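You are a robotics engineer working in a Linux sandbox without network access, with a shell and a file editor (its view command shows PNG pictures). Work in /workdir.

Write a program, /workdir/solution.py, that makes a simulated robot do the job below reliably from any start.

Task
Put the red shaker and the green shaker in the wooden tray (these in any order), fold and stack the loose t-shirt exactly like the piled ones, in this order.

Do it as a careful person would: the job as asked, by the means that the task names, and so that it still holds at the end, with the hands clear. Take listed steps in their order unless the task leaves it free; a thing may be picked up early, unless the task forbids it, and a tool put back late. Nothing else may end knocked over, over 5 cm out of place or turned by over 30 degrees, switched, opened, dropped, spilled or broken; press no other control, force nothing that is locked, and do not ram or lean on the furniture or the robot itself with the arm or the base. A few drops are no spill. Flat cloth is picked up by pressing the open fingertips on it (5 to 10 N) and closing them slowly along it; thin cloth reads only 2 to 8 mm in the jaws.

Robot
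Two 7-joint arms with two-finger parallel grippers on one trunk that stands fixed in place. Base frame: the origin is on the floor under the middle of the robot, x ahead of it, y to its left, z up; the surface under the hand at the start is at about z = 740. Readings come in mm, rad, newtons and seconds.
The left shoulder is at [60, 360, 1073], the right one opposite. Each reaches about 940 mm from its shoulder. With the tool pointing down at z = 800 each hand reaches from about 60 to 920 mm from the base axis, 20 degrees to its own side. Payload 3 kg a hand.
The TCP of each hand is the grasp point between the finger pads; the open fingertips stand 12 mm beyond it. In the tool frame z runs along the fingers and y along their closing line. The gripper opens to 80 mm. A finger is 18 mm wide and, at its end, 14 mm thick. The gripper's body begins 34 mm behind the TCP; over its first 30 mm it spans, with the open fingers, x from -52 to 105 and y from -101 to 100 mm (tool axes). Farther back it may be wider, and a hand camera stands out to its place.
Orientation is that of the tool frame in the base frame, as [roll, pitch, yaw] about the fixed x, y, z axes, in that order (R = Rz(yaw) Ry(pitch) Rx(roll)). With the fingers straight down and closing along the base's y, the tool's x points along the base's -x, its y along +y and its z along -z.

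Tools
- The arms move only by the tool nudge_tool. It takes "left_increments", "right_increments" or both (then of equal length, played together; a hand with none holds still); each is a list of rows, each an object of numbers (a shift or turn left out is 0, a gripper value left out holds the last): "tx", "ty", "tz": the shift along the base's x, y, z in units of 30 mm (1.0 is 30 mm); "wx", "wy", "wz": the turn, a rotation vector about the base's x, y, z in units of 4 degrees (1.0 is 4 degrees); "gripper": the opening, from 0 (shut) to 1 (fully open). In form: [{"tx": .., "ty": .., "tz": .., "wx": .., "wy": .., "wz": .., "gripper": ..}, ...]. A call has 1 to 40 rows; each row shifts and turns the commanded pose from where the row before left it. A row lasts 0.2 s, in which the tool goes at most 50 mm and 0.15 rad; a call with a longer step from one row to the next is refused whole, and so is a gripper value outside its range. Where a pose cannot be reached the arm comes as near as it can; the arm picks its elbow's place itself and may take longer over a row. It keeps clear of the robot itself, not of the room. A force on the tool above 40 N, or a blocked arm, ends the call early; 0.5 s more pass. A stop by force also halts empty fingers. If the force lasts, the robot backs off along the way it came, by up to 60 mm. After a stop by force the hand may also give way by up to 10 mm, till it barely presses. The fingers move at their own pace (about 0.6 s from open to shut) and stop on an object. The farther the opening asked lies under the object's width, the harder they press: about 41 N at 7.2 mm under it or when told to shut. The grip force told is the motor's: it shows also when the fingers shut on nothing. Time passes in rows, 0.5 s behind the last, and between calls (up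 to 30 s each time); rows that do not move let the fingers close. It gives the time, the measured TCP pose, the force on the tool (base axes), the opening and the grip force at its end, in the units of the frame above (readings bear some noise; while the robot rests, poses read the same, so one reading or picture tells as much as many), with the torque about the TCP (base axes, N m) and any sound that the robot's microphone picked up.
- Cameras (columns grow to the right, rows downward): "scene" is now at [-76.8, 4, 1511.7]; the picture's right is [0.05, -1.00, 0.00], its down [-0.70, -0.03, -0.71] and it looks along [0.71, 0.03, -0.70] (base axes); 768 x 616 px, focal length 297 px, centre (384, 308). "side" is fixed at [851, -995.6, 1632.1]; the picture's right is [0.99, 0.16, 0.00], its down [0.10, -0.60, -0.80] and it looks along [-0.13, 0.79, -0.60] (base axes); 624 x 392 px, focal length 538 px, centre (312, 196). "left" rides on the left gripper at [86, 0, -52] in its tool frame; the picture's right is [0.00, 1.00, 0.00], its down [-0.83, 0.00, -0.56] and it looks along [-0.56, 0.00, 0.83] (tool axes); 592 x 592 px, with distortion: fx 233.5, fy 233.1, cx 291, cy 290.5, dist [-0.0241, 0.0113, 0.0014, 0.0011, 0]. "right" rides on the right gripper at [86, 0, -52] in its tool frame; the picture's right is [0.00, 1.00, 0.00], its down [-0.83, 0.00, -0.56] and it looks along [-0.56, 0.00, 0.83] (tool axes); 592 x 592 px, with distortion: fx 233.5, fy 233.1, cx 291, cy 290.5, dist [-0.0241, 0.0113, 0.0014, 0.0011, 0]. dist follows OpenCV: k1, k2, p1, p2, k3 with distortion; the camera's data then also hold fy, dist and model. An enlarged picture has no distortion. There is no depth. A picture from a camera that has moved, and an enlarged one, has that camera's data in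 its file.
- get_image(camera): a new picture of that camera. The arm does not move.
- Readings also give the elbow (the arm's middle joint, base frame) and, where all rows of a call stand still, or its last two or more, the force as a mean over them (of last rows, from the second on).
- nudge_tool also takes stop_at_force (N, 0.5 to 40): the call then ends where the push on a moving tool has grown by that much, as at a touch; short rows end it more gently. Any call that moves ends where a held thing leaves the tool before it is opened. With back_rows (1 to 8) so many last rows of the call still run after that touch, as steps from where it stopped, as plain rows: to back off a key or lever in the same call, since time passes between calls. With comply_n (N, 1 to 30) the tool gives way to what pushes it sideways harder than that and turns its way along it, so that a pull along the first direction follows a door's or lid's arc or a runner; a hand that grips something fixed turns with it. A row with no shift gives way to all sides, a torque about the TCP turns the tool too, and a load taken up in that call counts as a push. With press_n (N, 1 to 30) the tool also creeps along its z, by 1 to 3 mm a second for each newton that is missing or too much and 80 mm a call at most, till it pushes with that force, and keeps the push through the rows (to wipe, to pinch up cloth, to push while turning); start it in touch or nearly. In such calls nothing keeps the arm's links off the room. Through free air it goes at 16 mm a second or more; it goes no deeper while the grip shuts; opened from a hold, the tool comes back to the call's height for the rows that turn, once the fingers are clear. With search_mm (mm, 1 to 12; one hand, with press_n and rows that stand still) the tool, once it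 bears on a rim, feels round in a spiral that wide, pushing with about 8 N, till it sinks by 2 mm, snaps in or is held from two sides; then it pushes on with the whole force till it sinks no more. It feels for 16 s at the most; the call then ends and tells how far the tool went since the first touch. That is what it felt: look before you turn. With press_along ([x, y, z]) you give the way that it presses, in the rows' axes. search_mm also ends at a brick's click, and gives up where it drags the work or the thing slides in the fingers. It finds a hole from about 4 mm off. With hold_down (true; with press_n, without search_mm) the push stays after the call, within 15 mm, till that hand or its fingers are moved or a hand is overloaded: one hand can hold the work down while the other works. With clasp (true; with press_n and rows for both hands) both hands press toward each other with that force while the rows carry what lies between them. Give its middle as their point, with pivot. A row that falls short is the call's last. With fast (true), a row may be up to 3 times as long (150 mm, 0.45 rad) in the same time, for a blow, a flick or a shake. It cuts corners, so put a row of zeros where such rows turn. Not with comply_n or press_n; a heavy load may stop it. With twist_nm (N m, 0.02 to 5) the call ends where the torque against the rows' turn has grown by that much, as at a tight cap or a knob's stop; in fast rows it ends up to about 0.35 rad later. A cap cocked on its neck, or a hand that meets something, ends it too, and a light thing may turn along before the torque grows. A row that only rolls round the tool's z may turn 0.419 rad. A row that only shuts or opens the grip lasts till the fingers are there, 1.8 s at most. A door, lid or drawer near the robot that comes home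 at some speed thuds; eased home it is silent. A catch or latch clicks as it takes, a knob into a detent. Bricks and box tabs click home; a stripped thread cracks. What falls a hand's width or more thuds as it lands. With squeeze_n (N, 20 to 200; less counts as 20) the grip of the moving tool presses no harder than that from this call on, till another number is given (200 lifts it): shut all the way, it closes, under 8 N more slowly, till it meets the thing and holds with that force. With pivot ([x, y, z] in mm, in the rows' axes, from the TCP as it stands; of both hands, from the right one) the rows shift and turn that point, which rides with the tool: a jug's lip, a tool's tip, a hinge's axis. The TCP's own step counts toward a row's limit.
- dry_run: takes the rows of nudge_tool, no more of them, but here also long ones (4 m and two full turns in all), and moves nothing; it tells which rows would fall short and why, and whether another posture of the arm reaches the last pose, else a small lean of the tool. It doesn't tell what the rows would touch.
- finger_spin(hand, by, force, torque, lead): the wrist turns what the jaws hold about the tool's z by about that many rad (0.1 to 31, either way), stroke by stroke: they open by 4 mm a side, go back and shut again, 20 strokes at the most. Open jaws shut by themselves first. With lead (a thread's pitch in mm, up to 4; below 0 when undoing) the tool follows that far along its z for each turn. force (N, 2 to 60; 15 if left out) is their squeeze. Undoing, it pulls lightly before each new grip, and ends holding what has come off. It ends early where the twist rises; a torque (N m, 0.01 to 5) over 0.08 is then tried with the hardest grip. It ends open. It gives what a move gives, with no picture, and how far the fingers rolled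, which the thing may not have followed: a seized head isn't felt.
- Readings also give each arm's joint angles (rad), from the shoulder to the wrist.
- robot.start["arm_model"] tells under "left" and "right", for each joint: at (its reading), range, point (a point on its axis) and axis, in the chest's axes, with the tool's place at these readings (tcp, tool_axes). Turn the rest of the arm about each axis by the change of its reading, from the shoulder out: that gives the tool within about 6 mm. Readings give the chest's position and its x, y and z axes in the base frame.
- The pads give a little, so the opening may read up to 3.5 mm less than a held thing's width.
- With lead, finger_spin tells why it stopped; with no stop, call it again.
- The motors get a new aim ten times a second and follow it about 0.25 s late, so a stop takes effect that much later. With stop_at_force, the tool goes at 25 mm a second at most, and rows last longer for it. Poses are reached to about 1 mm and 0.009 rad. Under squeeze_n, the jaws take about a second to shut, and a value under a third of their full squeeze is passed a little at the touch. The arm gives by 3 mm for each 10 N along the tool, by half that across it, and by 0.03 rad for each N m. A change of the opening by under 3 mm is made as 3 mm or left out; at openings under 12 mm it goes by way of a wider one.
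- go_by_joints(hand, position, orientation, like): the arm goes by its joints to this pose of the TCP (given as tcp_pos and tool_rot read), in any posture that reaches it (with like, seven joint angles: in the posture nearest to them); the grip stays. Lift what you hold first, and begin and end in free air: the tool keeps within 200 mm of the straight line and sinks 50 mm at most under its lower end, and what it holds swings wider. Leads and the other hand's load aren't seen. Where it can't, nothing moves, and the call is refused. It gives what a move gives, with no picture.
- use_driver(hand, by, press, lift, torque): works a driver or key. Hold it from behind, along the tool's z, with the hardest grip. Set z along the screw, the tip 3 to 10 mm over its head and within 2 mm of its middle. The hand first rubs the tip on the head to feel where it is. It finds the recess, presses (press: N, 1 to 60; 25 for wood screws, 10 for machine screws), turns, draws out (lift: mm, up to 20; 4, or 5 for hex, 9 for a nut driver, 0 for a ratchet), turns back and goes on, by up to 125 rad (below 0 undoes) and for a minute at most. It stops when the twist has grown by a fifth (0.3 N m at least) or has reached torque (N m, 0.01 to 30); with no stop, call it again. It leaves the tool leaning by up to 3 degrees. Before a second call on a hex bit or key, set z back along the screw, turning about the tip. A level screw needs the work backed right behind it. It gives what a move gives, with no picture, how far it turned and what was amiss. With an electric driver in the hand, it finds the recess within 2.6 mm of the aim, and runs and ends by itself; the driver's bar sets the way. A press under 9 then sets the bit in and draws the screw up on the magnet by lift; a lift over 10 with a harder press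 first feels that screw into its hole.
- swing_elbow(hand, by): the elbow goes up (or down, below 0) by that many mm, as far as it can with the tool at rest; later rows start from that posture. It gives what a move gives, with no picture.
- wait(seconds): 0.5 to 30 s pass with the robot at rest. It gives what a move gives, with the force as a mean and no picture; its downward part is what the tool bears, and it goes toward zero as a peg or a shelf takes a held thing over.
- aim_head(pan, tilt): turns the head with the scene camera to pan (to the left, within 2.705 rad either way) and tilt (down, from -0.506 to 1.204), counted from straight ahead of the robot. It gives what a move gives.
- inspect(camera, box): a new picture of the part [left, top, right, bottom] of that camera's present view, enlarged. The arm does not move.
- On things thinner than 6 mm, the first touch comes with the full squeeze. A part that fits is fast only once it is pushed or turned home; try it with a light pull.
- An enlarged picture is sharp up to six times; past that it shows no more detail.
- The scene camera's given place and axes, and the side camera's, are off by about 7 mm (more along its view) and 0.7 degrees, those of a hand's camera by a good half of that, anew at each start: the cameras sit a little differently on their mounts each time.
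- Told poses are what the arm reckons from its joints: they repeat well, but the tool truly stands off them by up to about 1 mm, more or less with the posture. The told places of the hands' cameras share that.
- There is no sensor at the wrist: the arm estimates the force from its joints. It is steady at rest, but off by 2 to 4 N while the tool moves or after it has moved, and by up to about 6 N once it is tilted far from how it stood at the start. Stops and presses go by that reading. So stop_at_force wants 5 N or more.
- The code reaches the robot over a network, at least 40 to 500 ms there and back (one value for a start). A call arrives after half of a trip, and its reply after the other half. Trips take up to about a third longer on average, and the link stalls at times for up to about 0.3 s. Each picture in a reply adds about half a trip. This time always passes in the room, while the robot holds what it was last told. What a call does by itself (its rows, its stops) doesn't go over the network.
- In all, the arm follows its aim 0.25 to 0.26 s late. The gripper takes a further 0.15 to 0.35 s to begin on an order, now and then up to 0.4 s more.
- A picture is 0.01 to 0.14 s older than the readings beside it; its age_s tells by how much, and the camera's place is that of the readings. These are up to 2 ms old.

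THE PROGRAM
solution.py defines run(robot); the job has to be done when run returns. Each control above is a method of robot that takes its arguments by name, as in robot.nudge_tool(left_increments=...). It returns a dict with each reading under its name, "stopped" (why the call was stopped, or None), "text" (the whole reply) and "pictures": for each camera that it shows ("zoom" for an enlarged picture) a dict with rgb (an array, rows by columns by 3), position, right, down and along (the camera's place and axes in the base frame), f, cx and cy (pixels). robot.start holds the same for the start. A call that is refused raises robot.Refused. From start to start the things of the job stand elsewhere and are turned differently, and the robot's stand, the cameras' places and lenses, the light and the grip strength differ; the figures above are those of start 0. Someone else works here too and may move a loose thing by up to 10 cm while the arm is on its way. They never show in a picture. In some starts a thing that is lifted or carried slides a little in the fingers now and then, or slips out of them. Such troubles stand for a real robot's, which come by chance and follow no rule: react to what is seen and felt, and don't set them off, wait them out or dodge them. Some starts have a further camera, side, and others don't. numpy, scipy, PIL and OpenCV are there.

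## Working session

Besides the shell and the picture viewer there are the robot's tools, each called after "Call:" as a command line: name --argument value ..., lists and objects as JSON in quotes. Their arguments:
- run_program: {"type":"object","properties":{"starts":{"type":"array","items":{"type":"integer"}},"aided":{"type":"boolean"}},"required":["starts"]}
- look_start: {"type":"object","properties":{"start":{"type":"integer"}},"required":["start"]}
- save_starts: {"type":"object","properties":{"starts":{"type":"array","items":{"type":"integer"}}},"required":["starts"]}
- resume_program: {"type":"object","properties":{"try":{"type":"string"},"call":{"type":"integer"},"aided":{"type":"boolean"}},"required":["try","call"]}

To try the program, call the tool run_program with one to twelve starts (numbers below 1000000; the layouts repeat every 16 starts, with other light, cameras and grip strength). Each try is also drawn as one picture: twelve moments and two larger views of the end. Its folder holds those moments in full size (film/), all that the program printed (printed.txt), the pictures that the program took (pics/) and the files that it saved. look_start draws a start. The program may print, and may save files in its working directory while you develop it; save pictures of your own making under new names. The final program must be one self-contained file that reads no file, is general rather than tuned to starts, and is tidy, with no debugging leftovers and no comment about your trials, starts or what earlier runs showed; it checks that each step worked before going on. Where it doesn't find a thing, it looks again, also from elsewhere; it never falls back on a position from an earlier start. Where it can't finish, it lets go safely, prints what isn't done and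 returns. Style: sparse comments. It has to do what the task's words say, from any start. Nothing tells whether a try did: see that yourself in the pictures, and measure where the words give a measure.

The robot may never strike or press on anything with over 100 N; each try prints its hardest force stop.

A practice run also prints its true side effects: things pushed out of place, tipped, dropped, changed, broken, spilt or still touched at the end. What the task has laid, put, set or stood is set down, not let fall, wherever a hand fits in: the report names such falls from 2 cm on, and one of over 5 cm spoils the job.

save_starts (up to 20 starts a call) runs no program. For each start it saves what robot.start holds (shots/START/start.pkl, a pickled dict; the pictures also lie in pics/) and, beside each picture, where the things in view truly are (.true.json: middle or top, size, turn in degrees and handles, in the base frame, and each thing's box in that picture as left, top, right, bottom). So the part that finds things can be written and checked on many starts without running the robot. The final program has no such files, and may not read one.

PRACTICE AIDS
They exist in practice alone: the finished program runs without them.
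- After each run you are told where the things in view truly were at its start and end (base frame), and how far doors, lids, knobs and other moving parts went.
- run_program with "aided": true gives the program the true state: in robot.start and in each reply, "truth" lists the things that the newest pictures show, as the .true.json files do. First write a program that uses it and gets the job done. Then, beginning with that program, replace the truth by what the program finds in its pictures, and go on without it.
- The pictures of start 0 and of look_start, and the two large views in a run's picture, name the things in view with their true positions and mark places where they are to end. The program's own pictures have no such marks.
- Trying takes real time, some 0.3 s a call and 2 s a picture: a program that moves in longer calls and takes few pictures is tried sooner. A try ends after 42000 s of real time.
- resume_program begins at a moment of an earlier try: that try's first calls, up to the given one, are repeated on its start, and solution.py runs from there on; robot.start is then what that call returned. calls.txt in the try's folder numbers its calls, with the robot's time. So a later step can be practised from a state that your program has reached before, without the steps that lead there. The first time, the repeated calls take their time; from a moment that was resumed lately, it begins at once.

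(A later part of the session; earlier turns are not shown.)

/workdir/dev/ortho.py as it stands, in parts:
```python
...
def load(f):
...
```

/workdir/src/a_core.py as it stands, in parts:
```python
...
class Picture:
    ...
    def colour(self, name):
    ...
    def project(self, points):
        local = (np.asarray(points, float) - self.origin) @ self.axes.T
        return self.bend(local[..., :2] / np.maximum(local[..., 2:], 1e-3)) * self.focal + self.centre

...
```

```bash
cd /workdir; cat src/z_dev.py dev/xlib.py dev/e6.py dev/build.sh dev/lg.sh; sed -n 1,60p src/a2_calib.py
```

```text
np.set_printoptions(precision=2, suppress=True, linewidth=200)  # DEV
LOG = []  # DEV
CLOCK = [None, time.time(), 0]  # DEV
def log(*a):  # DEV
    t = CLOCK[0].state['t'] if CLOCK[0] else 0  # DEV
    with open('log.txt', 'a') as f: print('[%.1f|%d]' % (t, time.time() - CLOCK[1]), *a, file=f)  # DEV
def keep(arms, data, camera):  # DEV
    CLOCK[2] += 1  # DEV
    name = 'p%02d' % CLOCK[2]  # DEV
    cv2.imwrite(name + '.jpg', data['rgb'][..., ::-1], [cv2.IMWRITE_JPEG_QUALITY, 90])  # DEV
    pickle.dump((data, {k: v for k, v in arms.state.items() if k not in ('pictures', 'text', 'arm_model')}, camera, arms.mounts.get(camera)), open(name + '.pkl', 'wb'))  # DEV
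    log(name, camera, truth_shirt(arms))  # DEV
def truth_shirt(arms):  # DEV
    for t in arms.state.get('truth') or []:  # DEV
        if t['name'] == 'yellow t-shirt': return {k: (np.array(v).astype(int).tolist() if k != 'lies_open' else v) for k, v in t.items() if k in ('own_corners', 'neck', 'lies_open', 'top_z')}  # DEV
STARTS = {486.5: 0, 631.1: 1, 561.1: 2, 508.8: 3, 485.2: 4, 528.0: 5, 455.9: 6, 583.8: 7, 521.6: 8, 497.6: 9, 583.0: 10, 507.4: 11, 594.5: 12, 523.9: 13, 486.1: 14, 622.7: 15}
def which(robot):
    x = robot.start['left_tcp_pos'][0]
    return STARTS[min(STARTS, key=lambda k: abs(k - x))]
def tshirt(arms):
    for t in arms.state.get('truth') or []:
        if t['name'] == 'yellow t-shirt':
            return dict(zip('ABCDN', np.array(t['own_corners'] + [t['neck']], float)))
def hs(arms, *hands):
    return ' '.join('%s %s o%.1f f%.1f F%s' % (h[0], np.round(arms.state[h + '_tcp_pos']), arms.opening(h), arms.state[h + '_finger_force'], arms.force(h)) for h in hands)
def snap(b, side=False):
    a = b.arms
    pts = [[*(b.middle + [dx, dy]), b.table + dz] for dx in (-230, 330) for dy in (-150, 560) for dz in (0, max(0, max(a.aim[h][2] * (a.opening(h) < 20) for h in HANDS) - b.table))]
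    a.picture('scene', b.head_view.box_round(pts))
    t = tshirt(a)
    if side:
        try: a.picture('side')
        except Exception: pass
    return t
def xpinch(b, hand, xy, yaw, opening=55, mode='pos', high=70):
    a = b.arms; z = b.touch[hand]
    p = b.leant(hand, pose(xy, z, yaw))
    a.play({hand: shifted(p, z=max(high, 110)), 'grip': {hand: opening}}, {hand: shifted(p, z=25)})
    a.play({hand: shifted(p, z=-6), 'speed': 25}, stop_at_force=6)
    log('touch', hs(a, hand), 'aim', a.aim[hand][2] - z)
    q = a.aim[hand]
    n = 6
    steps = [{hand: shifted(q, (0.3 * (k % 2), 0), -1.5 * (mode == 'pos')), 'grip': {hand: opening * (1 - (k + 1) / n)}} for k in range(n)] + [{'rows': 2, hand: shifted(q, z=-1.5 * (mode == 'pos'))}]
    a.play(*steps, **({'press_n': 7} if mode == 'press' else {}))
    if mode == 'press': a.aim[hand] = a.measured(hand, yaw)
    log('closed', mode, hs(a, hand))
def prelude(robot, shakers=True):
    b = Bench(robot)
    b.survey()
    for h in HANDS: b.feel_table(h)
    log(b.touch)
    if shakers:
        try: log('left over', ShakerStep(b).run())
        except Exception as e: log('shakers failed', repr(e))
    b.park()
    return b
def run(robot):
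    s = which(robot)
    b = prelude(robot); a = b.arms
    t = snap(b)
    ang = angle_of(t['D'] - t['N']) - angle_of(np.array([786 - 745, 95 - 290.]))
    def H(x, y): return placed(np.array([x - 786., y - 95.]), t['D'][:2], ang)
    cy = t['N'][1] - 90; Z = b.table; Q = math.pi / 2
    def two(l, r, z, yl=-Q, yr=Q): return dict(left=b.leant('left', pose(l, z, yl)), right=b.leant('right', pose(r, z, yr)))
    def stretch(x, c, z, d0, d1):
        a.play({**two((x, c + d0 / 2), (x, c - d0 / 2), z), 'speed': 200})
        log('wide', hs(a, *HANDS))
        r = a.play({**two((x, c + d1 / 2), (x, c - d1 / 2), z), 'speed': 25}, stop_at_force=5)
        d = np.linalg.norm(a.aim['left'][:2] - a.aim['right'][:2])
        log('taut', bool(r), d, hs(a, *HANDS))
        return d
    def lay(c, d, drop, x1=480, release=HANDS):
        x0 = min(x1 + drop + 20, 800)
        a.play({**two((x0, c + d / 2), (x0, c - d / 2), Z + drop + 40), 'speed': 220}, {'rows': 2})
        a.play({**two((x1, c + d / 2), (x1, c - d / 2), Z + 25), 'speed': 180})
        log('laid', hs(a, *HANDS))
        a.play({'grip': {h: 40 for h in release}, 'rows': 1}, {**{h: shifted(a.aim[h], z=120) for h in release}})
    def hems():
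        b.park(); t = snap(b)
        A, B = sorted([t['A'], t['B']], key=lambda p: -p[1])
        if np.linalg.norm(A - B) < 130: log('hems close'); return
        xpinch(b, 'left', A[:2], -Q, 45); xpinch(b, 'right', B[:2], Q, 45)
        d = min(np.linalg.norm(A - B), 260)
        c = cy - 40
        a.play({**two((560, c + d / 2), (560, c - d / 2), Z + 520), 'speed': 220})
        d = stretch(560, c, Z + 520, d, 360); t = snap(b, True)
        lay(c, d - 10, a.aim['left'][2] - t['N'][2] + 20)
        b.park(); snap(b, True)
    if s in (0, 9, 7, 10):
        if s == 9: xpinch(b, 'left', H(652, 226), ang - Q + 0.4, 60, 'press')
        else: xpinch(b, 'left', H(802, 84), ang - Q + 0.3, 64, 'press' if s == 7 else 'pos')
        a.play({'left': shifted(a.aim['left'], z=60), 'speed': 100}, {'left': pose((620, cy), Z + 620, -Q), 'speed': 250}, {'rows': 3})
        log('hang', hs(a, 'left')); t = snap(b, True)
        low = min(t, key=lambda k: t[k][2]); L = Z + 620 - t[low][2] + 25
        log('lowest', low, L)
        a.play({'left': pose((600, cy - 200), Z + L + 10, -Q), 'speed': 220}, {'rows': 2}, {'left': pose((600, cy + 120), Z + max(L - 330, 100), -Q), 'speed': 180})
        t = snap(b)
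        low = min('ABCD', key=lambda k: t[k][1])
        xpinch(b, 'right', t[low][:2], Q, 60, 'press' if s == 7 else 'pos')
        if s == 10:
            a.play({'grip': {'left': 60}}, {'left': b.parked('left')})
            a.play({'right': shifted(a.aim['right'], z=60), 'speed': 100}, {'right': pose((600, cy - 100), Z + 620, Q), 'speed': 250}, {'rows': 3})
            log('hang', hs(a, 'right')); snap(b, True)
            for k in (1, 2, 3):
                a.play({'right': pose((600, cy - 100), Z + 620, Q - k * 1.0)}, {'rows': 2}); snap(b)
            return
        a.play({**two((560, cy + 130), (560, cy - 210), Z + 450), 'speed': 200})
        d = stretch(560, cy - 40, Z + 450, L - 90, L + 40); t = snap(b, True)
        lay(cy - 40, d - 15, Z + 450 - min(p[2] for p in t.values()) + 20, 520)
        hems()
    else:
        xpinch(b, 'right', H(802, 84), ang + Q + 0.3, 64)
        xpinch(b, 'left', H(690, 256) if s == 1 else H(714, 300), ang - Q, 50)
        a.play({h: shifted(a.aim[h], z=60) for h in HANDS}, {**two((580, cy + 80), (580, cy - 120), Z + 520), 'speed': 220})
        log('hang', hs(a, *HANDS)); snap(b, True)
        d = stretch(580, cy - 20, Z + 520, 220, 480); t = snap(b, True)
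        lay(cy - 20, d - 10, Z + 520 - min(p[2] for p in t.values()) + 20)
        hems()
#!/bin/bash
cd /workdir; cat src/a_core.py src/a2_calib.py src/b_shakers.py src/c_bench.py $(ls src/[d-x]_*.py 2>/dev/null) src/z_dev.py "$@" > solution.py; python3 -m py_compile solution.py
#!/bin/bash
# log from the end of the shaker step on
f=/workdir/runs/$1/log.txt
if grep -q 'left over\|shakers failed' $f; then sed -n '/left over\|shakers failed/,$p' $f; else cat $f; fi | sed "s/'own_corners': //; s/'top_z': /top /; s/'lies_open': /open /; s/'neck': /N/; s/, /,/g; s/  */ /g; s/stopped in row.*as was asked.*/TOUCH/" | grep -v 'side {\|side None\|TOUCH' | cut -c1-${2:-200}

# ---------------------------------------------------------------- camera calibration

class Grid:
    """A map of a level surface, x along its rows' index and y along its columns'."""

    def __init__(self, low, high, cell):
        self.low, self.cell = np.asarray(low, float), cell
        self.shape = tuple(np.ceil((np.asarray(high) - low) / cell).astype(int))
        self.xy = self.place(np.stack(np.indices(self.shape), -1))

    def place(self, index):
        return self.low + np.asarray(index) * self.cell

    def index(self, xy):
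        return (np.asarray(xy)[..., :2] - self.low) / self.cell

    def points(self, z):
        return np.dstack([self.xy, np.full(self.shape, z)])

    def sample(self, picture, image, z):
        pixels = picture.project(self.points(z)).astype(np.float32)
        return cv2.remap(image.astype(np.float32), pixels[..., 0], pixels[..., 1], cv2.INTER_LINEAR)

    def at(self, image, xy, outside=0.0):
        index = np.moveaxis(self.index(xy), -1, 0)
        return ndimage.map_coordinates(image, index, np.float32, order=1, cval=outside)

    def fill(self, polygon):
        corners = np.round(self.index(polygon)[:, ::-1] * 16).astype(np.int32)
        return cv2.fillPoly(np.zeros(self.shape, np.uint8), [corners], 1, shift=4) > 0


def texture_map(picture, grid, z, on_hand):
    """The picture's fine texture seen from above, and where it can be trusted."""
    usable = np.ones(picture.light.shape, np.float32)
    if on_hand:
        usable[int(picture.centre[1] + 0.22 * picture.focal[1]):] = 0
    away = grid.points(z) - picture.origin
    steep = -away[..., 2] > 0.5 * np.linalg.norm(away, axis=-1)
    valid = (grid.sample(picture, usable, z) > 0.99) & steep & (away @ picture.axes[2] > 50)
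    light = grid.sample(picture, picture.light, z)
    fine = cv2.GaussianBlur(light, (0, 0), 0.8) - cv2.GaussianBlur(light, (0, 0), 4)
    return fine, cv2.erode(valid.astype(np.uint8), np.ones((31, 31), np.uint8), borderValue=0)


def matches(grid, first, second, half=12, search=22):
    """Places of the same small patches in two texture maps."""
    (a, valid_a), (b, valid_b) = first, second
    both = valid_a & valid_b
    rim = half + search + 1
    both[:rim] = both[-rim:] = both[:, :rim] = both[:, -rim:] = 0
    corners = cv2.goodFeaturesToTrack(np.tanh(a * 25), 70, 0.02, 14, mask=both, blockSize=9)
    pairs = []
    for j, i in [] if corners is None else corners[:, 0].astype(int):
        patch = a[i - half:i + half + 1, j - half:j + half + 1]
        area = b[i - rim + 1:i + rim, j - rim + 1:j + rim]
        score = cv2.matchTemplate(area, patch, cv2.TM_CCOEFF_NORMED)
        k, m = np.unravel_index(score.argmax(), score.shape)
        if score[k, m] < 0.7 or not (0 < k < 2 * search and 0 < m < 2 * search):
```

View /workdir/start0/pics/000_scene.png

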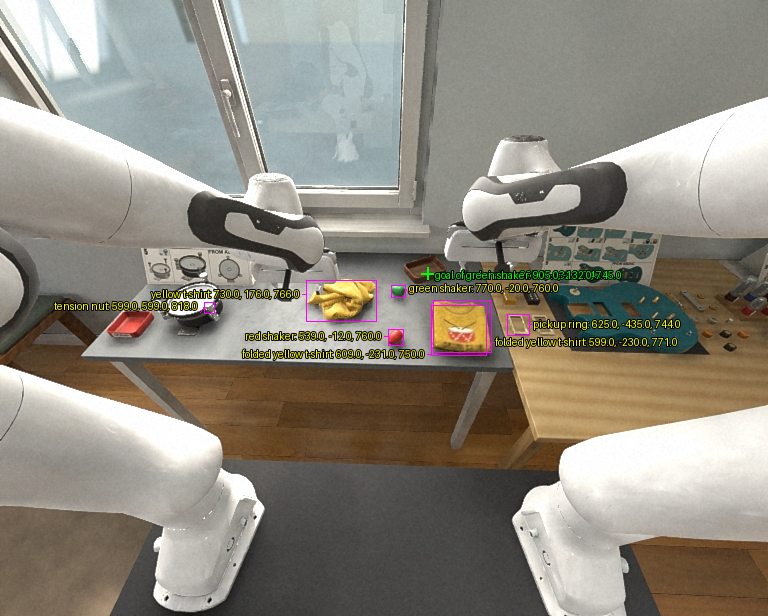

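View /workdir/start0/pics/000_side.png

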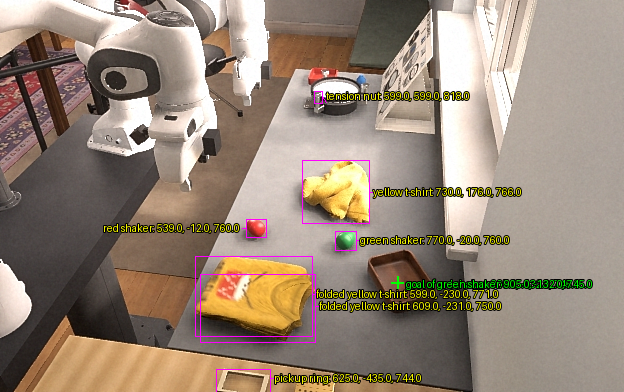

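```bash
cd /workdir; cat src/b_shakers.py; cat dev/t_fit.py dev/ortho.py dev/mont.py dev/truth.py; cat start0/pics/000_scene.true.json 2>/dev/null || cat shots/0/pics/*scene*.true.json; for s in 0 9; do dev/lg.sh 007_start$s 220; done
```

```text
# ---------------------------------------------------------------- shakers

EGG_RADIUS, EGG_HALF_LENGTH, EGG_GRIP_ABOVE = 21.0, 27.5, 4.0
TRAY_HEIGHT, TRAY_WALL = 35.0, 5.0
BALL = np.array([[math.cos(a), math.sin(a) * math.cos(b), math.sin(a) * math.sin(b)]
                 for a in np.linspace(0, math.pi, 17) for b in np.linspace(0, 2 * math.pi, 24, endpoint=False)])


def find_egg(picture, colour, table, near=None):
    """The patch of that colour which has a shaker's size and does not lie on cloth."""
    best, best_cost = None, 1.0
    yellow = picture.colour('yellow')
    for blob in picture.blobs(picture.colour(colour), table + EGG_RADIUS):
        slant = -unit(np.append(blob.centre, blob.z) - picture.origin)[2]
        size = blob.area * slant / (math.pi * EGG_RADIUS * (EGG_RADIUS + EGG_HALF_LENGTH) / 2)
        if not (0.3 < size < 1.6 and blob.whole and slant > 0.4) or blob.share_around(yellow) > 0.5:
            continue
        on_table = blob.share_around(picture.colour('grey') | picture.colour('brown') | yellow)
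        cost = abs(math.log(size)) * 0.6 + 2 * (1 - blob.solidity) + (1 - on_table)
        if near is not None:
            cost += max(0.0, np.linalg.norm(blob.centre - near) - 130) / 200
        if cost < best_cost:
            best, best_cost = blob, cost
    return best


def fit_egg(blob):
    """The middle of a lying egg's thickest part and the direction of its long axis."""
    def model(v):
        points = BALL * [EGG_HALF_LENGTH, EGG_RADIUS, EGG_RADIUS] * v[3]
        points[:, 0] += v[4] * (np.abs(points[:, 0]) / EGG_HALF_LENGTH - 1)
        return placed(points, v[:2], v[2], blob.z)

    v, _ = min((blob.fit(model, [*blob.centre, a, 1.0, 0.0]) for a in (0.0, 1.05, 2.1)), key=lambda r: r[1])
    return v[:2] - 0.5 * np.clip(v[4], -4, 4) * heading(v[2]), v[2]


class Tray:
    def __init__(self, blob, table):
        corner = 14.0
        arcs = np.array([heading(a) for a in np.linspace(0.01, 2 * math.pi + 0.01, 32, endpoint=False)])

        def model(v):
            rings = [np.sign(arcs) * (v[3:5] - corner - inset) + corner * arcs for inset in (0.0, 4.0)]
            points = [np.column_stack([r, np.full(len(r), z)]) for r, z in zip(rings, (TRAY_HEIGHT, 0.0))]
            return placed(np.vstack(points), v[:2], v[2], table)

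        centre, sides, degrees = cv2.minAreaRect(blob.outline.astype(np.float32))
        v, self.misfit = blob.fit(model, [*centre, math.radians(degrees), sides[0] / 2, sides[1] / 2])
        self.centre, self.angle, self.half = v[:2], v[2], v[3:5]
        if self.half[0] < self.half[1]:
            self.angle, self.half = self.angle + math.pi / 2, self.half[::-1]

    def room(self, points):
        """How far points lie inside the walls."""
        return (self.half - TRAY_WALL - np.abs(relative(points, self.centre, self.angle))).min(-1)


def find_tray(picture, table, near=None):
    grey, brown = picture.colour('grey'), picture.colour('brown')
    mask = brown | picture.colour('red') | picture.colour('green')
    mask = cv2.morphologyEx(mask.astype(np.uint8), cv2.MORPH_CLOSE, np.ones((5, 5), np.uint8))
    trays = []
    for blob in picture.blobs(mask, table + TRAY_HEIGHT, least=100):
        if not (9000 < blob.area < 36000 and blob.solidity > 0.8 and blob.whole):
            continue
        if near is not None and np.linalg.norm(blob.centre - near) > 220:
            continue
        if blob.share_inside(brown) > 0.45 and blob.share_around(grey) > 0.55:
            trays.append(Tray(blob, table))
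    trays = [t for t in trays if t.misfit < 5 and t.half[1] > 35]
    return min(trays, key=lambda t: t.misfit, default=None)


def egg_releases(bench, hand, tray, other):
    """Poses for setting an egg down in the tray, those first that leave it and the fingers most room."""
    arms = bench.arms
    ring = np.array([heading(a) for a in np.linspace(0, 2 * math.pi, 16, endpoint=False)])
    fingers = [(u, s * v) for u in (-13, 0, 13) for v in (24, 41) for s in (-1, 1)]
    footprint = np.vstack([ring * [EGG_HALF_LENGTH, EGG_RADIUS], fingers])
    grid = np.stack(np.meshgrid(np.arange(-48, 49, 3.0), np.arange(-30, 31, 3.0)), -1).reshape(-1, 2)
    offsets = placed(grid, np.zeros(2), tray.angle)
    outward = arms.bearing(hand, tray.centre)
    farther = offsets @ heading(outward)
    options = []
    for way in outward + np.radians(np.arange(-90, 91, 7.5)):
        points = tray.centre + offsets[:, None] + placed(footprint, np.zeros(2), way)
        room = tray.room(points).min(1)
        if other is None:
            score = np.minimum(room, 5) + 0.12 * np.abs(grid[:, 0]) + 0.06 * farther
        else:
            apart = np.linalg.norm(points - other, axis=-1).min(1) - EGG_RADIUS - 3
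            score = np.minimum(np.minimum(room, 6), 0.5 * apart + 2) + 0.02 * (room + apart)
        for degrees, camera_up in ((0, False), (8, False), (15, False), (20, True), (25, True), (30, True), (35, True)):
            if degrees and abs(way - outward) > 1.1 or camera_up and SIDE[hand] * (outward - way) > 0.14:
                continue
            lean = math.radians(degrees)
            resting = TRAY_WALL + math.hypot(EGG_RADIUS * math.cos(lean), EGG_HALF_LENGTH * math.sin(lean))
            p = pose(tray.centre - EGG_GRIP_ABOVE * math.sin(lean) * heading(way), 0.0,
                     way - camera_up * SIDE[hand] * math.pi, lean * heading(way))
            hull = rotation(p).apply(HAND_HULL)
            p[2] = bench.table + max(resting + 2 + EGG_GRIP_ABOVE * math.cos(lean), TRAY_HEIGHT + 3 - hull[:, 2].min())
            possible = (arms.slack(hand, p) - farther > 4) & (p[0] + offsets[:, 0] + hull[:, 0].max() < bench.back)
            value = np.where(possible, score - 3 * lean - 0.5 * abs(way - outward), -np.inf)
            if value.max() > -12:
                options.append((value.max(), shifted(p, offsets[value.argmax()])))
    return [p for _, p in sorted(options, key=lambda o: -o[0])]

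import sys,pickle,cv2,numpy as np,time
sys.path.insert(0,'/workdir'); sys.path.insert(0,'/workdir/dev')
import solution as S
from ortho import load,ortho,shirt
def sil(f):
    p,st=load(f); t=shirt(st); c=np.array(t['centre'][:2]) if t else np.array([650,150.])
    g=S.Grid((330,c[1]-400),(1000,c[1]+400),2.0)
    m=g.sample(p,p.colour('yellow')|p.colour('red'),744)>0.5
    for t2 in st.get('truth') or []:
        if t2['name'].startswith('folded') and t2['centre'][2]>760:
            box=np.array([[*(np.array(t2['centre'][:2])+[a*125,b*103]),z] for a in(-1,1) for b in(-1,1) for z in (740,784)])
            m&=~g.fill(cv2.convexHull(p.onto_level(box,744).astype(np.float32))[:,0])
    m=S.ndimage.binary_closing(S.ndimage.binary_opening(m,iterations=2),iterations=3)
    l,n=S.ndimage.label(m); k=np.bincount(l[(l>0)&(np.linalg.norm(g.xy-c,axis=-1)<150)]).argmax(); m=S.ndimage.binary_fill_holes(l==k)
    red=(g.sample(p,p.colour('red'),744)>0.5)&m
    return S.Silhouette(g,m,g.xy[red] if red.sum()>100 else np.zeros((0,2))),c
ims=[]
for f in sys.argv[2:]:
    f='runs/'+f+'.pkl'
    s,c=sil(f); t0=time.time(); F=S.fit_pattern(s); dt=time.time()-t0
    im,px=ortho(f,(380,c[1]-340),(960,c[1]+340),1.5)
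    for q,w in zip(F.place(F.POINTS),F.matched): cv2.circle(im,px(q),1,(0,255,0) if w>0.5 else (0,0,255),-1)
    for q,d in s.tips(): cv2.line(im,px(q),px(q+20*d),(255,0,255),2)
    cv2.putText(im,'%s sc%.0f m%.0f A%.0f'%(f[5:-4],F.score,F.matched.sum()*5,s.area/1000),(30,14),0,0.5,(0,0,255),1)
    cv2.putText(im,' '.join('%.2f'%F.seen(np.array(q)*[1,k],55) for k in (1,-1) for q in (S.HEM,S.SLEEVE))+' %.1fs'%dt,(30,32),0,0.5,(0,0,255),1)
    ims.append(im)
cols=int(sys.argv[1])
ims=[cv2.resize(i,ims[0].shape[1::-1]) for i in ims]
while len(ims)%cols: ims.append(ims[0]*0)
cv2.imwrite('/workdir/tmp/m.png',np.vstack([np.hstack(ims[i:i+cols]) for i in range(0,len(ims),cols)]))
import sys,pickle,cv2,numpy as np
sys.path.insert(0,'/workdir')
import solution as S
def load(f):
    d=pickle.load(open(f,'rb'))
    st=mount=None
    if isinstance(d,tuple):
        if len(d)==4: d,st,cam,mount=d
        else: d=d[0]
    p=S.Picture(d)
    if mount is not None: p.origin,p.axes=p.corrected(mount)
    return p,st
def shirt(st):
    for t in (st or {}).get('truth') or []:
        if t['name']=='yellow t-shirt': return t
def ortho(f,lo,hi,cell=1.0,z=742,step=50,marks=True):
    p,st=load(f); g=S.Grid(lo,hi,cell)
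    im=np.dstack([g.sample(p,p.rgb[...,k],z) for k in (2,1,0)]).clip(0,255).astype(np.uint8)[::-1,::-1].copy()
    px=lambda xy:(int(round(g.shape[1]-1-g.index(xy)[1])),int(round(g.shape[0]-1-g.index(xy)[0])))
    for x in range(int(np.ceil(lo[0]/step))*step,int(hi[0]),step):
        for y in range(int(np.ceil(lo[1]/step))*step,int(hi[1]),step): cv2.circle(im,px((x,y)),1,(0,0,255) if x%100==0 and y%100==0 else (255,255,255),-1)
        if x%100==0: cv2.putText(im,str(x),(0,px((x,0))[1]+4),0,0.4,(0,0,255),1)
    for y in range(int(np.ceil(lo[1]/100))*100,int(hi[1]),100): cv2.putText(im,str(y),(px((0,y))[0]-12,im.shape[0]-3),0,0.4,(0,0,255),1)
    t=shirt(st)
    if t and marks:
        for n,q in zip('ABCDN',t['own_corners']+[t['neck']]):
            cv2.circle(im,px(q),3,(255,0,0),-1); cv2.putText(im,n,tuple(np.add(px(q),4).tolist()),0,0.5,(255,0,0),2)
    return im,px
if __name__=='__main__':
    a=sys.argv
    lo=[float(a[3]),float(a[4])]; hi=[float(a[5]),float(a[6])]; cell=float(a[2]); cols=int(a[1])
    ims=[]
    for f in a[7:]:
        im,_=ortho(f,lo,hi,cell); cv2.putText(im,'/'.join(f.split('/')[-2:]),(30,14),0,0.45,(0,0,255),1); ims.append(im)
    while len(ims)%cols: ims.append(ims[0]*0)
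    cv2.imwrite('/workdir/tmp/m.png',np.vstack([np.hstack(ims[i:i+cols]) for i in range(0,len(ims),cols)]))
import sys, cv2, numpy as np
out, cols, h = sys.argv[1], int(sys.argv[2]), int(sys.argv[3])
ims=[]
for f in sys.argv[4:]:
    im=cv2.imread(f)
    if im is None: continue
    im=cv2.resize(im,(round(im.shape[1]*h/im.shape[0]),h),interpolation=cv2.INTER_AREA)
    cv2.putText(im,'/'.join(f.split('/')[-2:])[-34:],(3,14),0,0.45,(0,0,255),1)
    ims.append(im)
rows=[np.hstack(ims[i:i+cols]) for i in range(0,len(ims),cols)]
W=max(r.shape[1] for r in rows)
cv2.imwrite(out,np.vstack([np.pad(r,((0,0),(0,W-r.shape[1]),(0,0))) for r in rows]))
import json
def layout(s):
    T={}
    for c in ['right','left','side','scene']:
        for t in json.load(open(f'/workdir/shots/{s%16}/pics/000_{c}.true.json'))['things']:
            n=t['name']
            if n.startswith('folded'): n='pile_top' if t['centre'][2]>760 else 'pile_low'
            T[n]=t
    return T
{"time_s": 0.0, "things": [{"name": "red shaker", "centre": [539.0, -12.0, 760.0], "size": [42.0, 42.0, 55.0], "yaw": 141.0, "tilt": 97, "foot_top_z": [736.0, 785.0], "box": [388, 329, 403, 345]}, {"name": "shaker tray", "top": [905.0, -132.0, 745.0], "size": [140.0, 100.0], "yaw": -62.0}, {"name": "green shaker", "centre": [770.0, -20.0, 760.0], "size": [42.0, 42.0, 55.0], "yaw": 61.0, "tilt": 97, "foot_top_z": [736.0, 785.0], "box": [391, 285, 405, 297]}, {"name": "yellow t-shirt", "centre": [730.0, 176.0, 766.0], "corners": [[624.0, 226.0, 745.0], [658.0, 107.0, 771.0], [816.0, 73.0, 747.0], [778.0, 280.0, 748.0]], "top_z": 813.0, "own_corners": [[747.0, 167.0, 741.0], [721.0, 229.0, 741.0], [704.0, 268.0, 745.0], [786.0, 95.0, 741.0]], "lies_open": 0.24, "neck": [745.0, 290.0, 741.0], "box": [306, 280, 376, 321]}, {"name":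 "folded yellow t-shirt", "centre": [599.0, -230.0, 771.0], "size": [189.0, 229.0, 21.0], "yaw": -94.0, "tilt": 0, "foot_top_z": [761.0, 782.0], "box": [433, 300, 491, 352]}, {"name": "folded yellow t-shirt", "centre": [609.0, -231.0, 750.0], "size": [189.0, 229.0, 21.0], "yaw": -97.0, "tilt": 0, "foot_top_z": [738.0, 762.0], "box": [431, 305, 486, 355]}, {"name": "pickup ring", "centre": [625.0, -435.0, 744.0], "size": [48.0, 90.0, 8.0], "yaw": -90.0, "tilt": 0, "foot_top_z": [740.0, 748.0], "box": [507, 314, 529, 335]}, {"name": "tension nut", "centre": [599.0, 599.0, 818.0], "size": [26.0, 26.0, 35.0], "yaw": -90.0, "tilt": 0, "foot_top_z": [800.0, 835.0], "box": [204, 302, 214, 313]}]}[101.9|335] left over []
[101.9|337] p21 scene {top 813,[[747,167,741],[721,229,741],[704,268,745],[786,95,741]],open 0.24,N[745,290,741]}
[109.8|402] left told [802. 84. 746.6 -1.27 0.02 -0.01] found [ 0.7 0.9 9.6 -0. -0. 0. ] 7 (left hand): the force on the tool changed by as much as was asked; the c []
[109.8|402] touch l [803. 85. 756.] o64.0 f0.0 F[-0.1 0.8 3. ] aim 3.6000000000000227
[118.7|617] closed pos l [804. 85. 755.] o4.8 f41.1 F[-1.3 0.3 7.3]
[123.3|755] hang l [ 619. 201. 1359.] o4.8 f40.8 F[-0.4 0.7 1. ]
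[123.3|766] p22 scene {top 1374,[[652,184,1083],[546,239,928],[613,280,937],[621,222,1351]],open 0.11,N[666,216,1152]}
[123.3|777] lowest B 457.0
[128.8|949] p24 scene {top 881,[[622,144,777],[534,41,743],[601,81,743],[601,341,857]],open 0.29,N[645,247,770]}
[135.5|1155] right told [534. 41. 746.1 1.57 0. 0. ] found [ 1.2 0.6 6.6 0. -0. 0. ] 7 (right hand): the force on the tool changed by as much as was asked; the []
[135.5|1155] touch r [535. 42. 753.] o59.9 f0.2 F[1. 0.9 0.8] aim 0.6000000000000227
[143.4|1387] closed pos r [534. 42. 752.] o2.6 f14.6 F[1.1 1.2 3.4]
[147.4|1501] wide l [ 559. 343. 1188.] o4.8 f40.8 F[ 0.6 -1.6 -0.1] r [ 560. -23. 1190.] o2.6 f13.8 F[ 1.6 -0.6 -1.6]
[150.3|1576] left told [ 560. 408.5 1190. -1.57 0. 0. ] found [ 0.1 -19.1 -1.8 0. 0. 0. ] 11 (right hand): the force on the tool changed by as much as was asked; the []
[150.3|1576] right told [ 560. -88.5 1190. 1.57 0. 0. ] found [-0.6 18.7 0.1 0. -0. 0. ] 11 (right hand): the force on the tool changed by as much as was asked; the []
[150.3|1576] taut True 459.2005335362754 l [ 560. 389. 1188.] o4.8 f41.0 F[ 0.9 -3.4 1.3] r [ 559. -70. 1190.] o2.6 f14.3 F[0.5 2.3 1.1]
[150.3|1582] p25 scene {top 1202,[[599,184,1034],[559,-68,1180],[570,105,891],[562,409,1179]],open 0.19,N[602,324,996]}
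[157.1|1782] laid l [520. 383. 764.] o4.8 f41.4 F[ 1.8 -0.6 1.6] r [521. -62. 765.] o2.6 f14.0 F[1.1 1.2 0.8]
[163.2|1839] p27 scene {top 773,[[669,194,747],[488,-40,748],[787,107,741],[544,422,749]],open 0.58,N[697,350,747]}
[169.2|1877] left told [669. 194. 746.6 -1.57 0. 0. ] found [ 1. 1.4 10.4 0. -0. 0. ] 7 (left hand): the force on the tool changed by as much as was asked; the c []
[169.2|1877] touch l [670. 195. 757.] o44.8 f0.0 F[-0.9 0.9 3. ] aim 4.399999999999977
[172.5|1942] closed pos l [670. 195. 757.] o2.6 f39.1 F[-1.6 1.2 6.9]
[178.4|2081] right told [488. -40. 746.1 1.57 0. 0. ] found [ 2.3 -0.2 7.2 -0. -0. -0. ] 7 (right hand): the force on the tool changed by as much as was asked; the []
[178.4|2081] touch r [490. -40. 753.] o44.8 f0.1 F[ 2.8 -0.8 1.4] aim 1.1999999999999318
[180.8|2129] closed pos r [490. -40. 752.] o1.5 f27.9 F[ 2.1 -0.6 4.3]
[184.7|2209] wide l [ 560. 290. 1260.] o2.6 f39.0 F[-0.5 0.5 0.5] r [ 559. 30. 1261.] o1.5 f27.9 F[1.3 0. 0.5]
[187.5|2257] left told [ 560. 340. 1260. -1.57 0. 0. ] found [ 0.3 -9.7 0.1 -0. -0. 0. ] 10 (left hand): the force on the tool changed by as much as was asked; the []
[187.5|2257] right told [ 560. -20. 1260. 1.57 0. 0. ] found [-0.8 8.2 0.4 -0. 0. -0. ] 10 (left hand): the force on the tool changed by as much as was asked; the []
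[187.5|2257] taut True 342.1017684841749 l [ 560. 330. 1260.] o2.6 f38.8 F[-1.8 -2.9 1.5] r [ 559. -12. 1260.] o1.5 f27.5 F[0.4 3.8 0.1]
[187.5|2262] p28 scene {top 1267,[[560,328,1247],[559,-5,1258],[586,285,1118],[518,365,926]],open 0.16,N[629,381,1136]}
[192.8|2382] laid l [480. 326. 766.] o2.6 f39.4 F[ 0.3 -0.4 1.8] r [480. -7. 765.] o1.5 f27.3 F[1. 2.8 2. ]
[198.6|2433] p30 scene {top 794,[[454,306,746],[465,2,754],[604,276,775],[567,370,741]],open 0.35,N[591,401,765]}
[103.8|343] left over []
[103.8|345] p21 scene {top 813,[[714,131,741],[699,196,741],[689,237,745],[740,53,741]],open 0.23,N[733,253,741]}
[110.2|408] left told [630.44 205.03 746.7 -1.34 0. 0. ] found [ 0.86 -0.63 13.9 0. 0. 0. ] 6 (left hand): the force on the tool changed by as much as was asked; the c []
[110.2|408] touch l [631. 204. 761.] o60.0 f0.1 F[-0.5 0.7 2.1] aim 7.899999999999977
[113.9|525] closed press l [631. 205. 758.] o4.5 f20.3 F[0.1 1.4 6.8]
[118.2|629] hang l [ 619. 163. 1357.] o4.5 f20.3 F[ 0.7 0.3 -1.6]
[118.2|636] p22 scene {top 1369,[[665,221,1210],[608,187,1291],[688,157,1011],[560,155,956]],open 0.11,N[663,136,978]}
[118.2|645] lowest D 429.0
[124.1|772] p24 scene {top 849,[[620,224,742],[594,290,754],[665,8,741],[517,-49,741]],open 0.35,N[632,-70,742]}
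[130.6|960] right told [517. -49. 746.3 1.57 0. 0. ] found [ 3.2 1.1 13.2 0. 0.01 0. ] 7 (right hand): the force on the tool changed by as much as was asked; the []
[130.6|960] touch r [520. -48. 760.] o59.7 f0.2 F[-0.1 0.5 3. ] aim 7.2000000000000455
[138.7|1207] closed pos r [521. -48. 759.] o4.5 f6.7 F[ 0.5 -0.2 4.7]
[142.6|1307] wide l [ 559. 293. 1186.] o4.5 f20.2 F[ 0.3 0. -2. ] r [ 559. -47. 1190.] o4.2 f5.4 F[-0.5 0. -0.8]
[145.9|1375] taut False 469.0 l [ 559. 356. 1186.] o4.5 f19.6 F[ 0.8 -3.5 -0.6] r [ 559. -110. 1189.] o3.6 f4.3 F[-0.6 3.8 -0.4]
[145.9|1380] p25 scene {top 1204,[[569,220,1054],[543,363,1107],[595,249,872],[558,-108,1171]],open 0.15,N[575,16,973]}
[152.3|1512] laid l [519. 350. 761.] o4.5 f20.0 F[ 0.7 -1.1 0.7] r [ 519. -104. 764.] o3.6 f4.1 F[0.2 0.3 0.4]
[157.6|1554] p27 scene {top 780,[[629,227,742],[567,366,742],[820,250,743],[444,-8,747]],open 0.67,N[691,21,742]}
[163.3|1598] left told [567. 366. 746.7 -1.57 0. 0. ] found [-0.3 -0.6 8.5 -0. -0.01 0.01] 6 (left hand): the force on the tool changed by as much as was asked; the c []
[163.3|1598] touch l [567. 365. 755.] o44.7 f0.1 F[0.3 1.4 1.1] aim 2.5
[167.5|1672] closed pos l [567. 365. 755.] o3.9 f20.4 F[0.4 1.4 4.8]
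[176.2|1853] right told [629. 227. 746.3 1.57 0.12 0.13] found [-0.3 0.5 15.1 0. -0.01 -0. ] 6 (right hand): the force on the tool changed by as much as was asked; the []
[176.2|1853] touch r [629. 228. 761.] o44.7 f0.1 F[ 0.6 -1.6 0.2] aim 9.100000000000023
[179.4|1926] closed pos r [629. 228. 759.] o3.3 f20.1 F[-0.6 -0.7 2.1]
[183.6|2012] wide l [ 561. 199. 1260.] o3.9 f20.1 F[ 0.6 0.4 -0.8] r [ 560. 47. 1259.] o3.3 f20.2 F[-0.4 -0.9 -0.5]
[186.1|2058] left told [ 560. 303. 1260. -1.57 0. 0. ] found [ 0.4 -70.8 0.5 -0. 0. -0. ] 9 (left hand): the force on the tool changed by as much as was asked; the c []
[186.1|2058] right told [ 560. -57. 1260. 1.57 0. 0. ] found [-0.3 69.4 -0.6 0. 0. 0. ] 9 (left hand): the force on the tool changed by as much as was asked; the c []
[186.1|2058] taut True 219.8011146468552 l [ 560. 232. 1260.] o3.9 f20.1 F[-0.5 -2.3 -1. ] r [ 560. 12. 1259.] o3.3 f19.9 F[-0.4 2.4 0.1]
[186.1|2063] p28 scene {top 1270,[[570,160,1012],[561,235,1246],[627,26,1085],[494,-31,921]],open 0.16,N[646,13,1065]}
[192.1|2180] laid l [480. 228. 765.] o3.9 f19.8 F[ 2.3 -0.1 0.1] r [480. 18. 765.] o3.3 f19.7 F[0.7 1.4 1. ]
[198.6|2234] p30 scene {top 804,[[710,154,745],[484,219,744],[614,120,759],[576,-31,741]],open 0.42,N[663,-86,761]}
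```

```bash
cd /workdir; python3 dev/t_fit.py 3 007_start0/p21 007_start0/p27 007_start9/p27 007_start7/p27 007_start1/p24 007_start12/p24 2>&1 | tail -3; ls runs/007_start0 runs/007_start7 runs/007_start1 | head -150 | tr '\n' ' '
```

```text
    l,n=S.ndimage.label(m); k=np.bincount(l[(l>0)&(np.linalg.norm(g.xy-c,axis=-1)<150)]).argmax(); m=S.ndimage.binary_fill_holes(l==k)
                              ~~~~~~~~~~~~~~~~~~~~~~~~~~~~~~~~~~~~~~~~~~~~~~~~~~~~~~~~~~~~~~~~~^^
ValueError: attempt to get argmax of an empty sequence
runs/007_start0: bare.png calls.txt film film.png log.txt p01.jpg p01.pkl p02.jpg p02.pkl p03.jpg p03.pkl p04.jpg p04.pkl p05.jpg p05.pkl p06.jpg p06.pkl p07.jpg p07.pkl p08.jpg p08.pkl p09.jpg p09.pkl p10.jpg p10.pkl p11.jpg p11.pkl p12.jpg p12.pkl p13.jpg p13.pkl p14.jpg p14.pkl p15.jpg p15.pkl p16.jpg p16.pkl p17.jpg p17.pkl p18.jpg p18.pkl p19.jpg p19.pkl p20.jpg p20.pkl p21.jpg p21.pkl p22.jpg p22.pkl p23.jpg p23.pkl p24.jpg p24.pkl p25.jpg p25.pkl p26.jpg p26.pkl p27.jpg p27.pkl p28.jpg p28.pkl p29.jpg p29.pkl p30.jpg p30.pkl p31.jpg p31.pkl pics printed.txt solution.py  runs/007_start1: bare.png calls.txt film film.png log.txt p01.jpg p01.pkl p02.jpg p02.pkl p03.jpg p03.pkl p04.jpg p04.pkl p05.jpg p05.pkl p06.jpg p06.pkl p07.jpg p07.pkl p08.jpg p08.pkl p09.jpg p09.pkl p10.jpg p10.pkl p11.jpg p11.pkl p12.jpg p12.pkl p13.jpg p13.pkl p14.jpg p14.pkl p15.jpg p15.pkl p16.jpg p16.pkl p17.jpg p17.pkl p18.jpg p18.pkl p19.jpg p19.pkl p20.jpg p20.pkl p21.jpg p21.pkl p22.jpg p22.pkl p23.jpg p23.pkl p24.jpg p24.pkl p25.jpg p25.pkl p26.jpg p26.pkl p27.jpg p27.pkl p28.jpg p28.pkl p29.jpg p29.pkl p30.jpg p30.pkl p31.jpg p31.pkl pics printed.txt solution.py  runs/007_start7: bare.png calls.txt film film.png log.txt 
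```

```bash
cd /workdir; for s in 0 1 7 9 10 12; do echo -n "$s: "; grep -o '^\[[0-9.|]*\] p[0-9]* scene' runs/007_start$s/log.txt | awk '{print $2}' | tail -7 | tr '\n' ' '; echo; done; python3 dev/ortho.py 3 1.6 380 -380 1020 620 runs/007_start0/p21.pkl runs/007_start0/p27.pkl runs/007_start9/p27.pkl runs/007_start0/p30.pkl runs/007_start9/p30.pkl runs/007_start1/p24.pkl
```

```text
0: p21 p22 p24 p25 p27 p28 p30 
1: p21 p22 p23 p25 p27 p28 p30 
7: p23 p24 p26 p27 p29 p30 p32 
9: p21 p22 p24 p25 p27 p28 p30 
10: p22 p23 p25 p26 p28 p29 p30 
12: p20 p21 p22 p24 p26 p27 p29 
```

View /workdir/tmp/m.png

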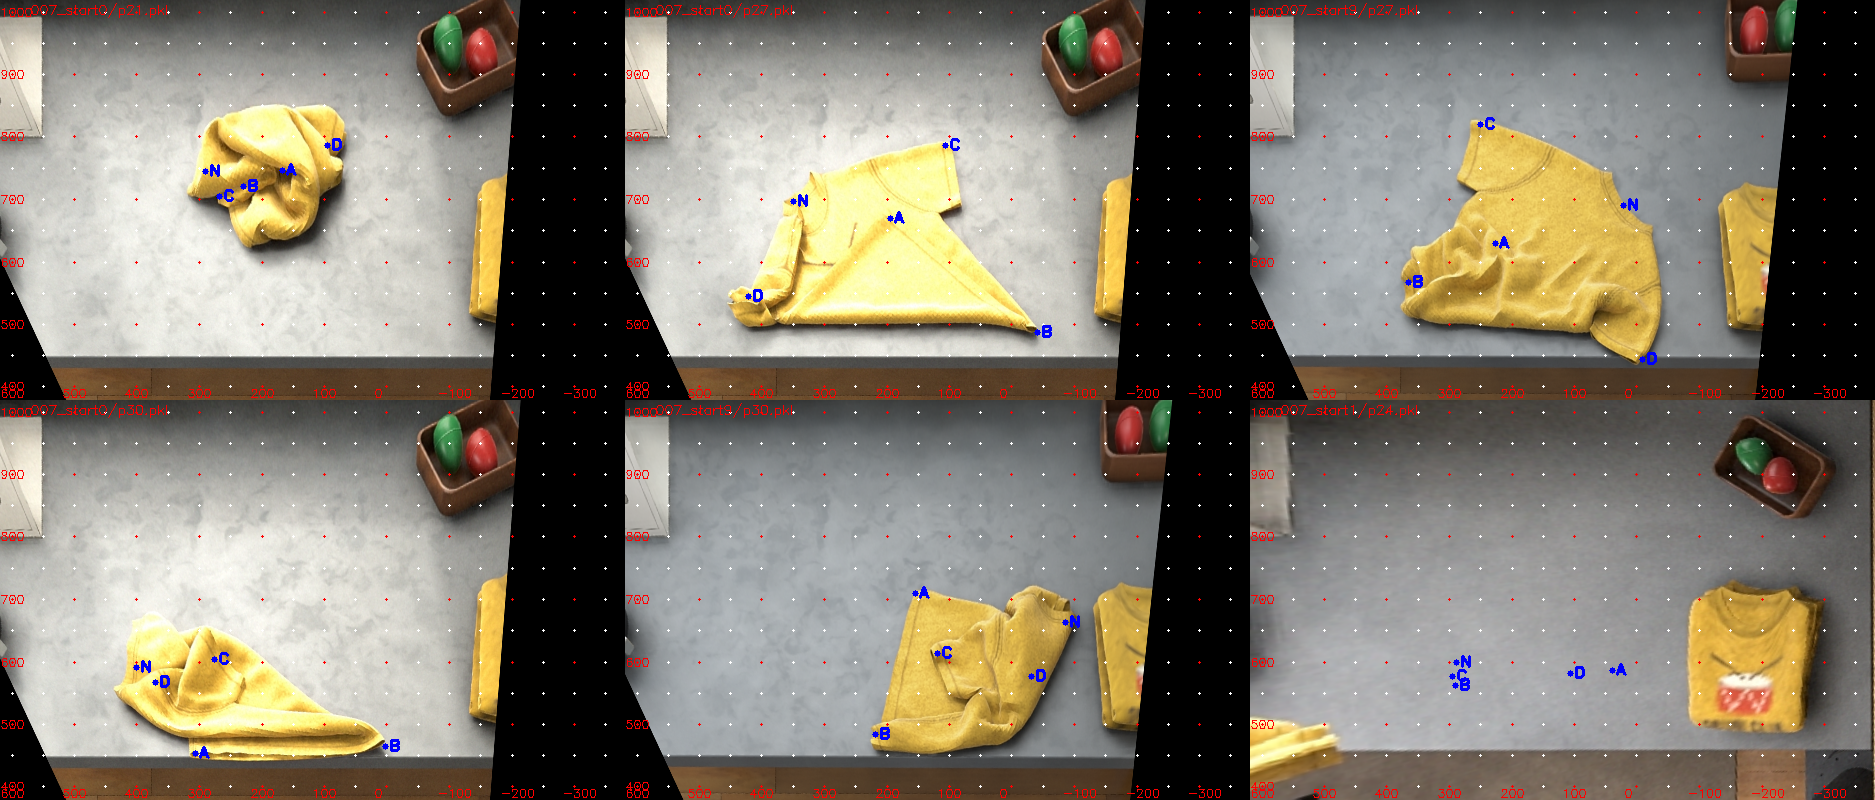

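```bash
cd /workdir; which gcc cc g++ clang tcc; cat dev/e7.py | head -60; grep -h 'reach' runs/008_start*/log.txt | cut -c1-420 | sort | uniq | shuf -n 8 --random-source=dev/e6.py; grep -h -i 'reach\|short' runs/008_start0/calls.txt | cut -c1-300 | head -5; tail -3 runs/008_start0/calls.txt | cut -c1-300
```

```text
def run(robot):
    s = which(robot)
    b = Bench(robot); a = b.arms; b.park()
    Z = 752 + 130; P = math.pi
    def attempt(name, l, r):
        up = dict(left=shifted(l, z=70), right=shifted(r, z=70))
        rows, _ = a.plan([up, dict(left=l, right=r)], 3)
        text = robot.dry_run(**{h + '_increments': v for h, v in rows.items()})['text']
        log(name, '|', text.replace('\n', ' ')[:330])
        return up
    if s == 0:
        for y in (-100, 50, 200, 350):
            for v in (0, 0.2, 0.35):
                attempt('Lfar y%d v%.2f' % (y, v), pose((635, y), Z, -P, (-v, 0)), pose((500, y), Z, 0, (v, 0)))
    if s == 1:
        for y in (-100, 50, 200, 350):
            for v in (0.15, 0.3):
                attempt('Lfar y%d lean y %.2f' % (y, v), pose((635, y), Z, -P, (0, -v)), pose((500, y), Z, 0, (0.2, v)))
    if s == 9:
        for l, r in (((750, 0), (470, 80)), ((750, 450), (470, 350)), ((750, 200), (470, 200)), ((500, 0), (750, 60)), ((500, 100), (700, 150))):
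            for v in (0, 0.3):
                attempt('side %s %s %.1f' % (l, r, v), b.leant('left', pose(l, Z, -P / 2, (0, -v))), b.leant('right', pose(r, Z, P / 2, (0, v))))
    if s in (12, 7, 2):
        y = {12: -60, 7: 80, 2: 200}[s]
        for v, w in ((0.2, 0), (0.2, 0.15)):
            l, r = pose((635, y), Z, -P, (-v * 0.5, -w)), pose((500, y), Z, 0, (v, w))
            up = attempt('real', l, r)
            log(a.play(up, dict(left=l, right=r)), hs(a, *HANDS), a.state['left_elbow'], a.state['right_elbow'], a.state['text'][-400:].replace('\n', ' | '))
            a.picture('scene'); a.picture('side')
            log(a.play(dict(left=shifted(l, (0, 150), 180), right=shifted(r, (0, 150), 180)), dict(left=shifted(l, (0, 250), 20), right=shifted(r, (0, 250), 20))), hs(a, *HANDS), a.state['text'][-400:].replace('\n', ' | '))
            a.picture('side')
            b.park()
[2.4|32] Lfar y350 v0.35 | every row is in reach
[3.6|21] Lfar y350 lean y 0.30 | every row is in reach
[2.8|20] side (500, 0) (750, 60) 0.3 | every row is in reach
[2.4|17] Lfar y50 v0.35 | every row is in reach
[2.4|10] Lfar y-100 v0.35 | every row is in reach
[2.8|24] side (500, 100) (700, 150) 0.0 | left hand would fall short: row 6 (row 6: the arm would meet the other arm; short by 42.0 mm and 0.122 rad; another posture of the arm reaches the last pose) right hand would fall short: row 6 (row 6: the arm would meet the other arm; short by 37.0 mm and 0.07 rad; another posture of the arm reaches the last pose)
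[2.4|23] Lfar y200 v0.35 | every row is in reach
[2.5|8] real | every row is in reach
11 3.8 s dry_run
12 3.9 s dry_run
13 4.0 s dry_runwhich: no gcc in (/usr/local/sbin:/usr/local/bin:/usr/sbin:/usr/bin:/sbin:/bin)
which: no cc in (/usr/local/sbin:/usr/local/bin:/usr/sbin:/usr/bin:/sbin:/bin)
which: no g++ in (/usr/local/sbin:/usr/local/bin:/usr/sbin:/usr/bin:/sbin:/bin)
which: no clang in (/usr/local/sbin:/usr/local/bin:/usr/sbin:/usr/bin:/sbin:/bin)
which: no tcc in (/usr/local/sbin:/usr/local/bin:/usr/sbin:/usr/bin:/sbin:/bin)
```

```bash
cd /workdir; cat > dev/x.py <<'E'
import sys; sys.path.insert(0,'/workdir/dev'); sys.path.insert(0,'/workdir')
from ortho import *
import glob
for f,pts in (('runs/007_start0/p30.pkl',[(660,400),(650,405),(630,400),(600,300),(560,200),(700,400),(700,300),(600,460),(500,480),(440,300)]),('runs/007_start0/p27.pkl',[(720,330),(600,250),(560,250),(740,350),(690,420),(640,250)]),('runs/007_start9/p27.pkl',[(700,150),(560,250),(600,420),(490,250)])):
    p,st=load(f)
    for q in pts:
        u,v=p.project([*q,744]).astype(int)
        print(f[5:],q,p.rgb[v,u],round(float(p.warm[v,u]),2),round(float(p.blueless[v,u]),2),p.colour('yellow')[v,u])
print(p.rgb.shape,p.focal)
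E
python3 dev/x.py
```

```text
007_start0/p30.pkl (660, 400) [253 255 200] -0.01 0.19 False
007_start0/p30.pkl (650, 405) [251 251 217] -0.0 0.1 False
007_start0/p30.pkl (630, 400) [247 239 141] 0.02 0.45 True
007_start0/p30.pkl (600, 300) [255 205  81] 0.21 0.86 True
007_start0/p30.pkl (560, 200) [255 231 107] 0.09 0.71 True
007_start0/p30.pkl (700, 400) [233 231 225] 0.0 -0.01 False
007_start0/p30.pkl (700, 300) [230 229 220] -0.0 -0.0 False
007_start0/p30.pkl (600, 460) [227 227 220] -0.0 -0.0 False
007_start0/p30.pkl (500, 480) [213 212 206] 0.0 -0.01 False
007_start0/p30.pkl (440, 300) [83 80 77] 0.03 0.01 False
007_start0/p27.pkl (720, 330) [242 235 217] 0.02 0.06 False
007_start0/p27.pkl (600, 250) [252 223  99] 0.11 0.73 True
007_start0/p27.pkl (560, 250) [255 254 186] -0.0 0.28 True
007_start0/p27.pkl (740, 350) [225 225 216] -0.0 0.0 False
007_start0/p27.pkl (690, 420) [241 240 234] -0.0 -0.01 False
007_start0/p27.pkl (640, 250) [255 251 149] 0.03 0.47 True
007_start9/p27.pkl (700, 150) [234 199  93] 0.19 0.74 True
007_start9/p27.pkl (560, 250) [147 105  34] 0.35 1.05 True
007_start9/p27.pkl (600, 420) [166 173 176] -0.01 -0.01 False
007_start9/p27.pkl (490, 250) [71 73 73] 0.01 0.01 False
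(616, 768, 3) [968.1 968.1]
```

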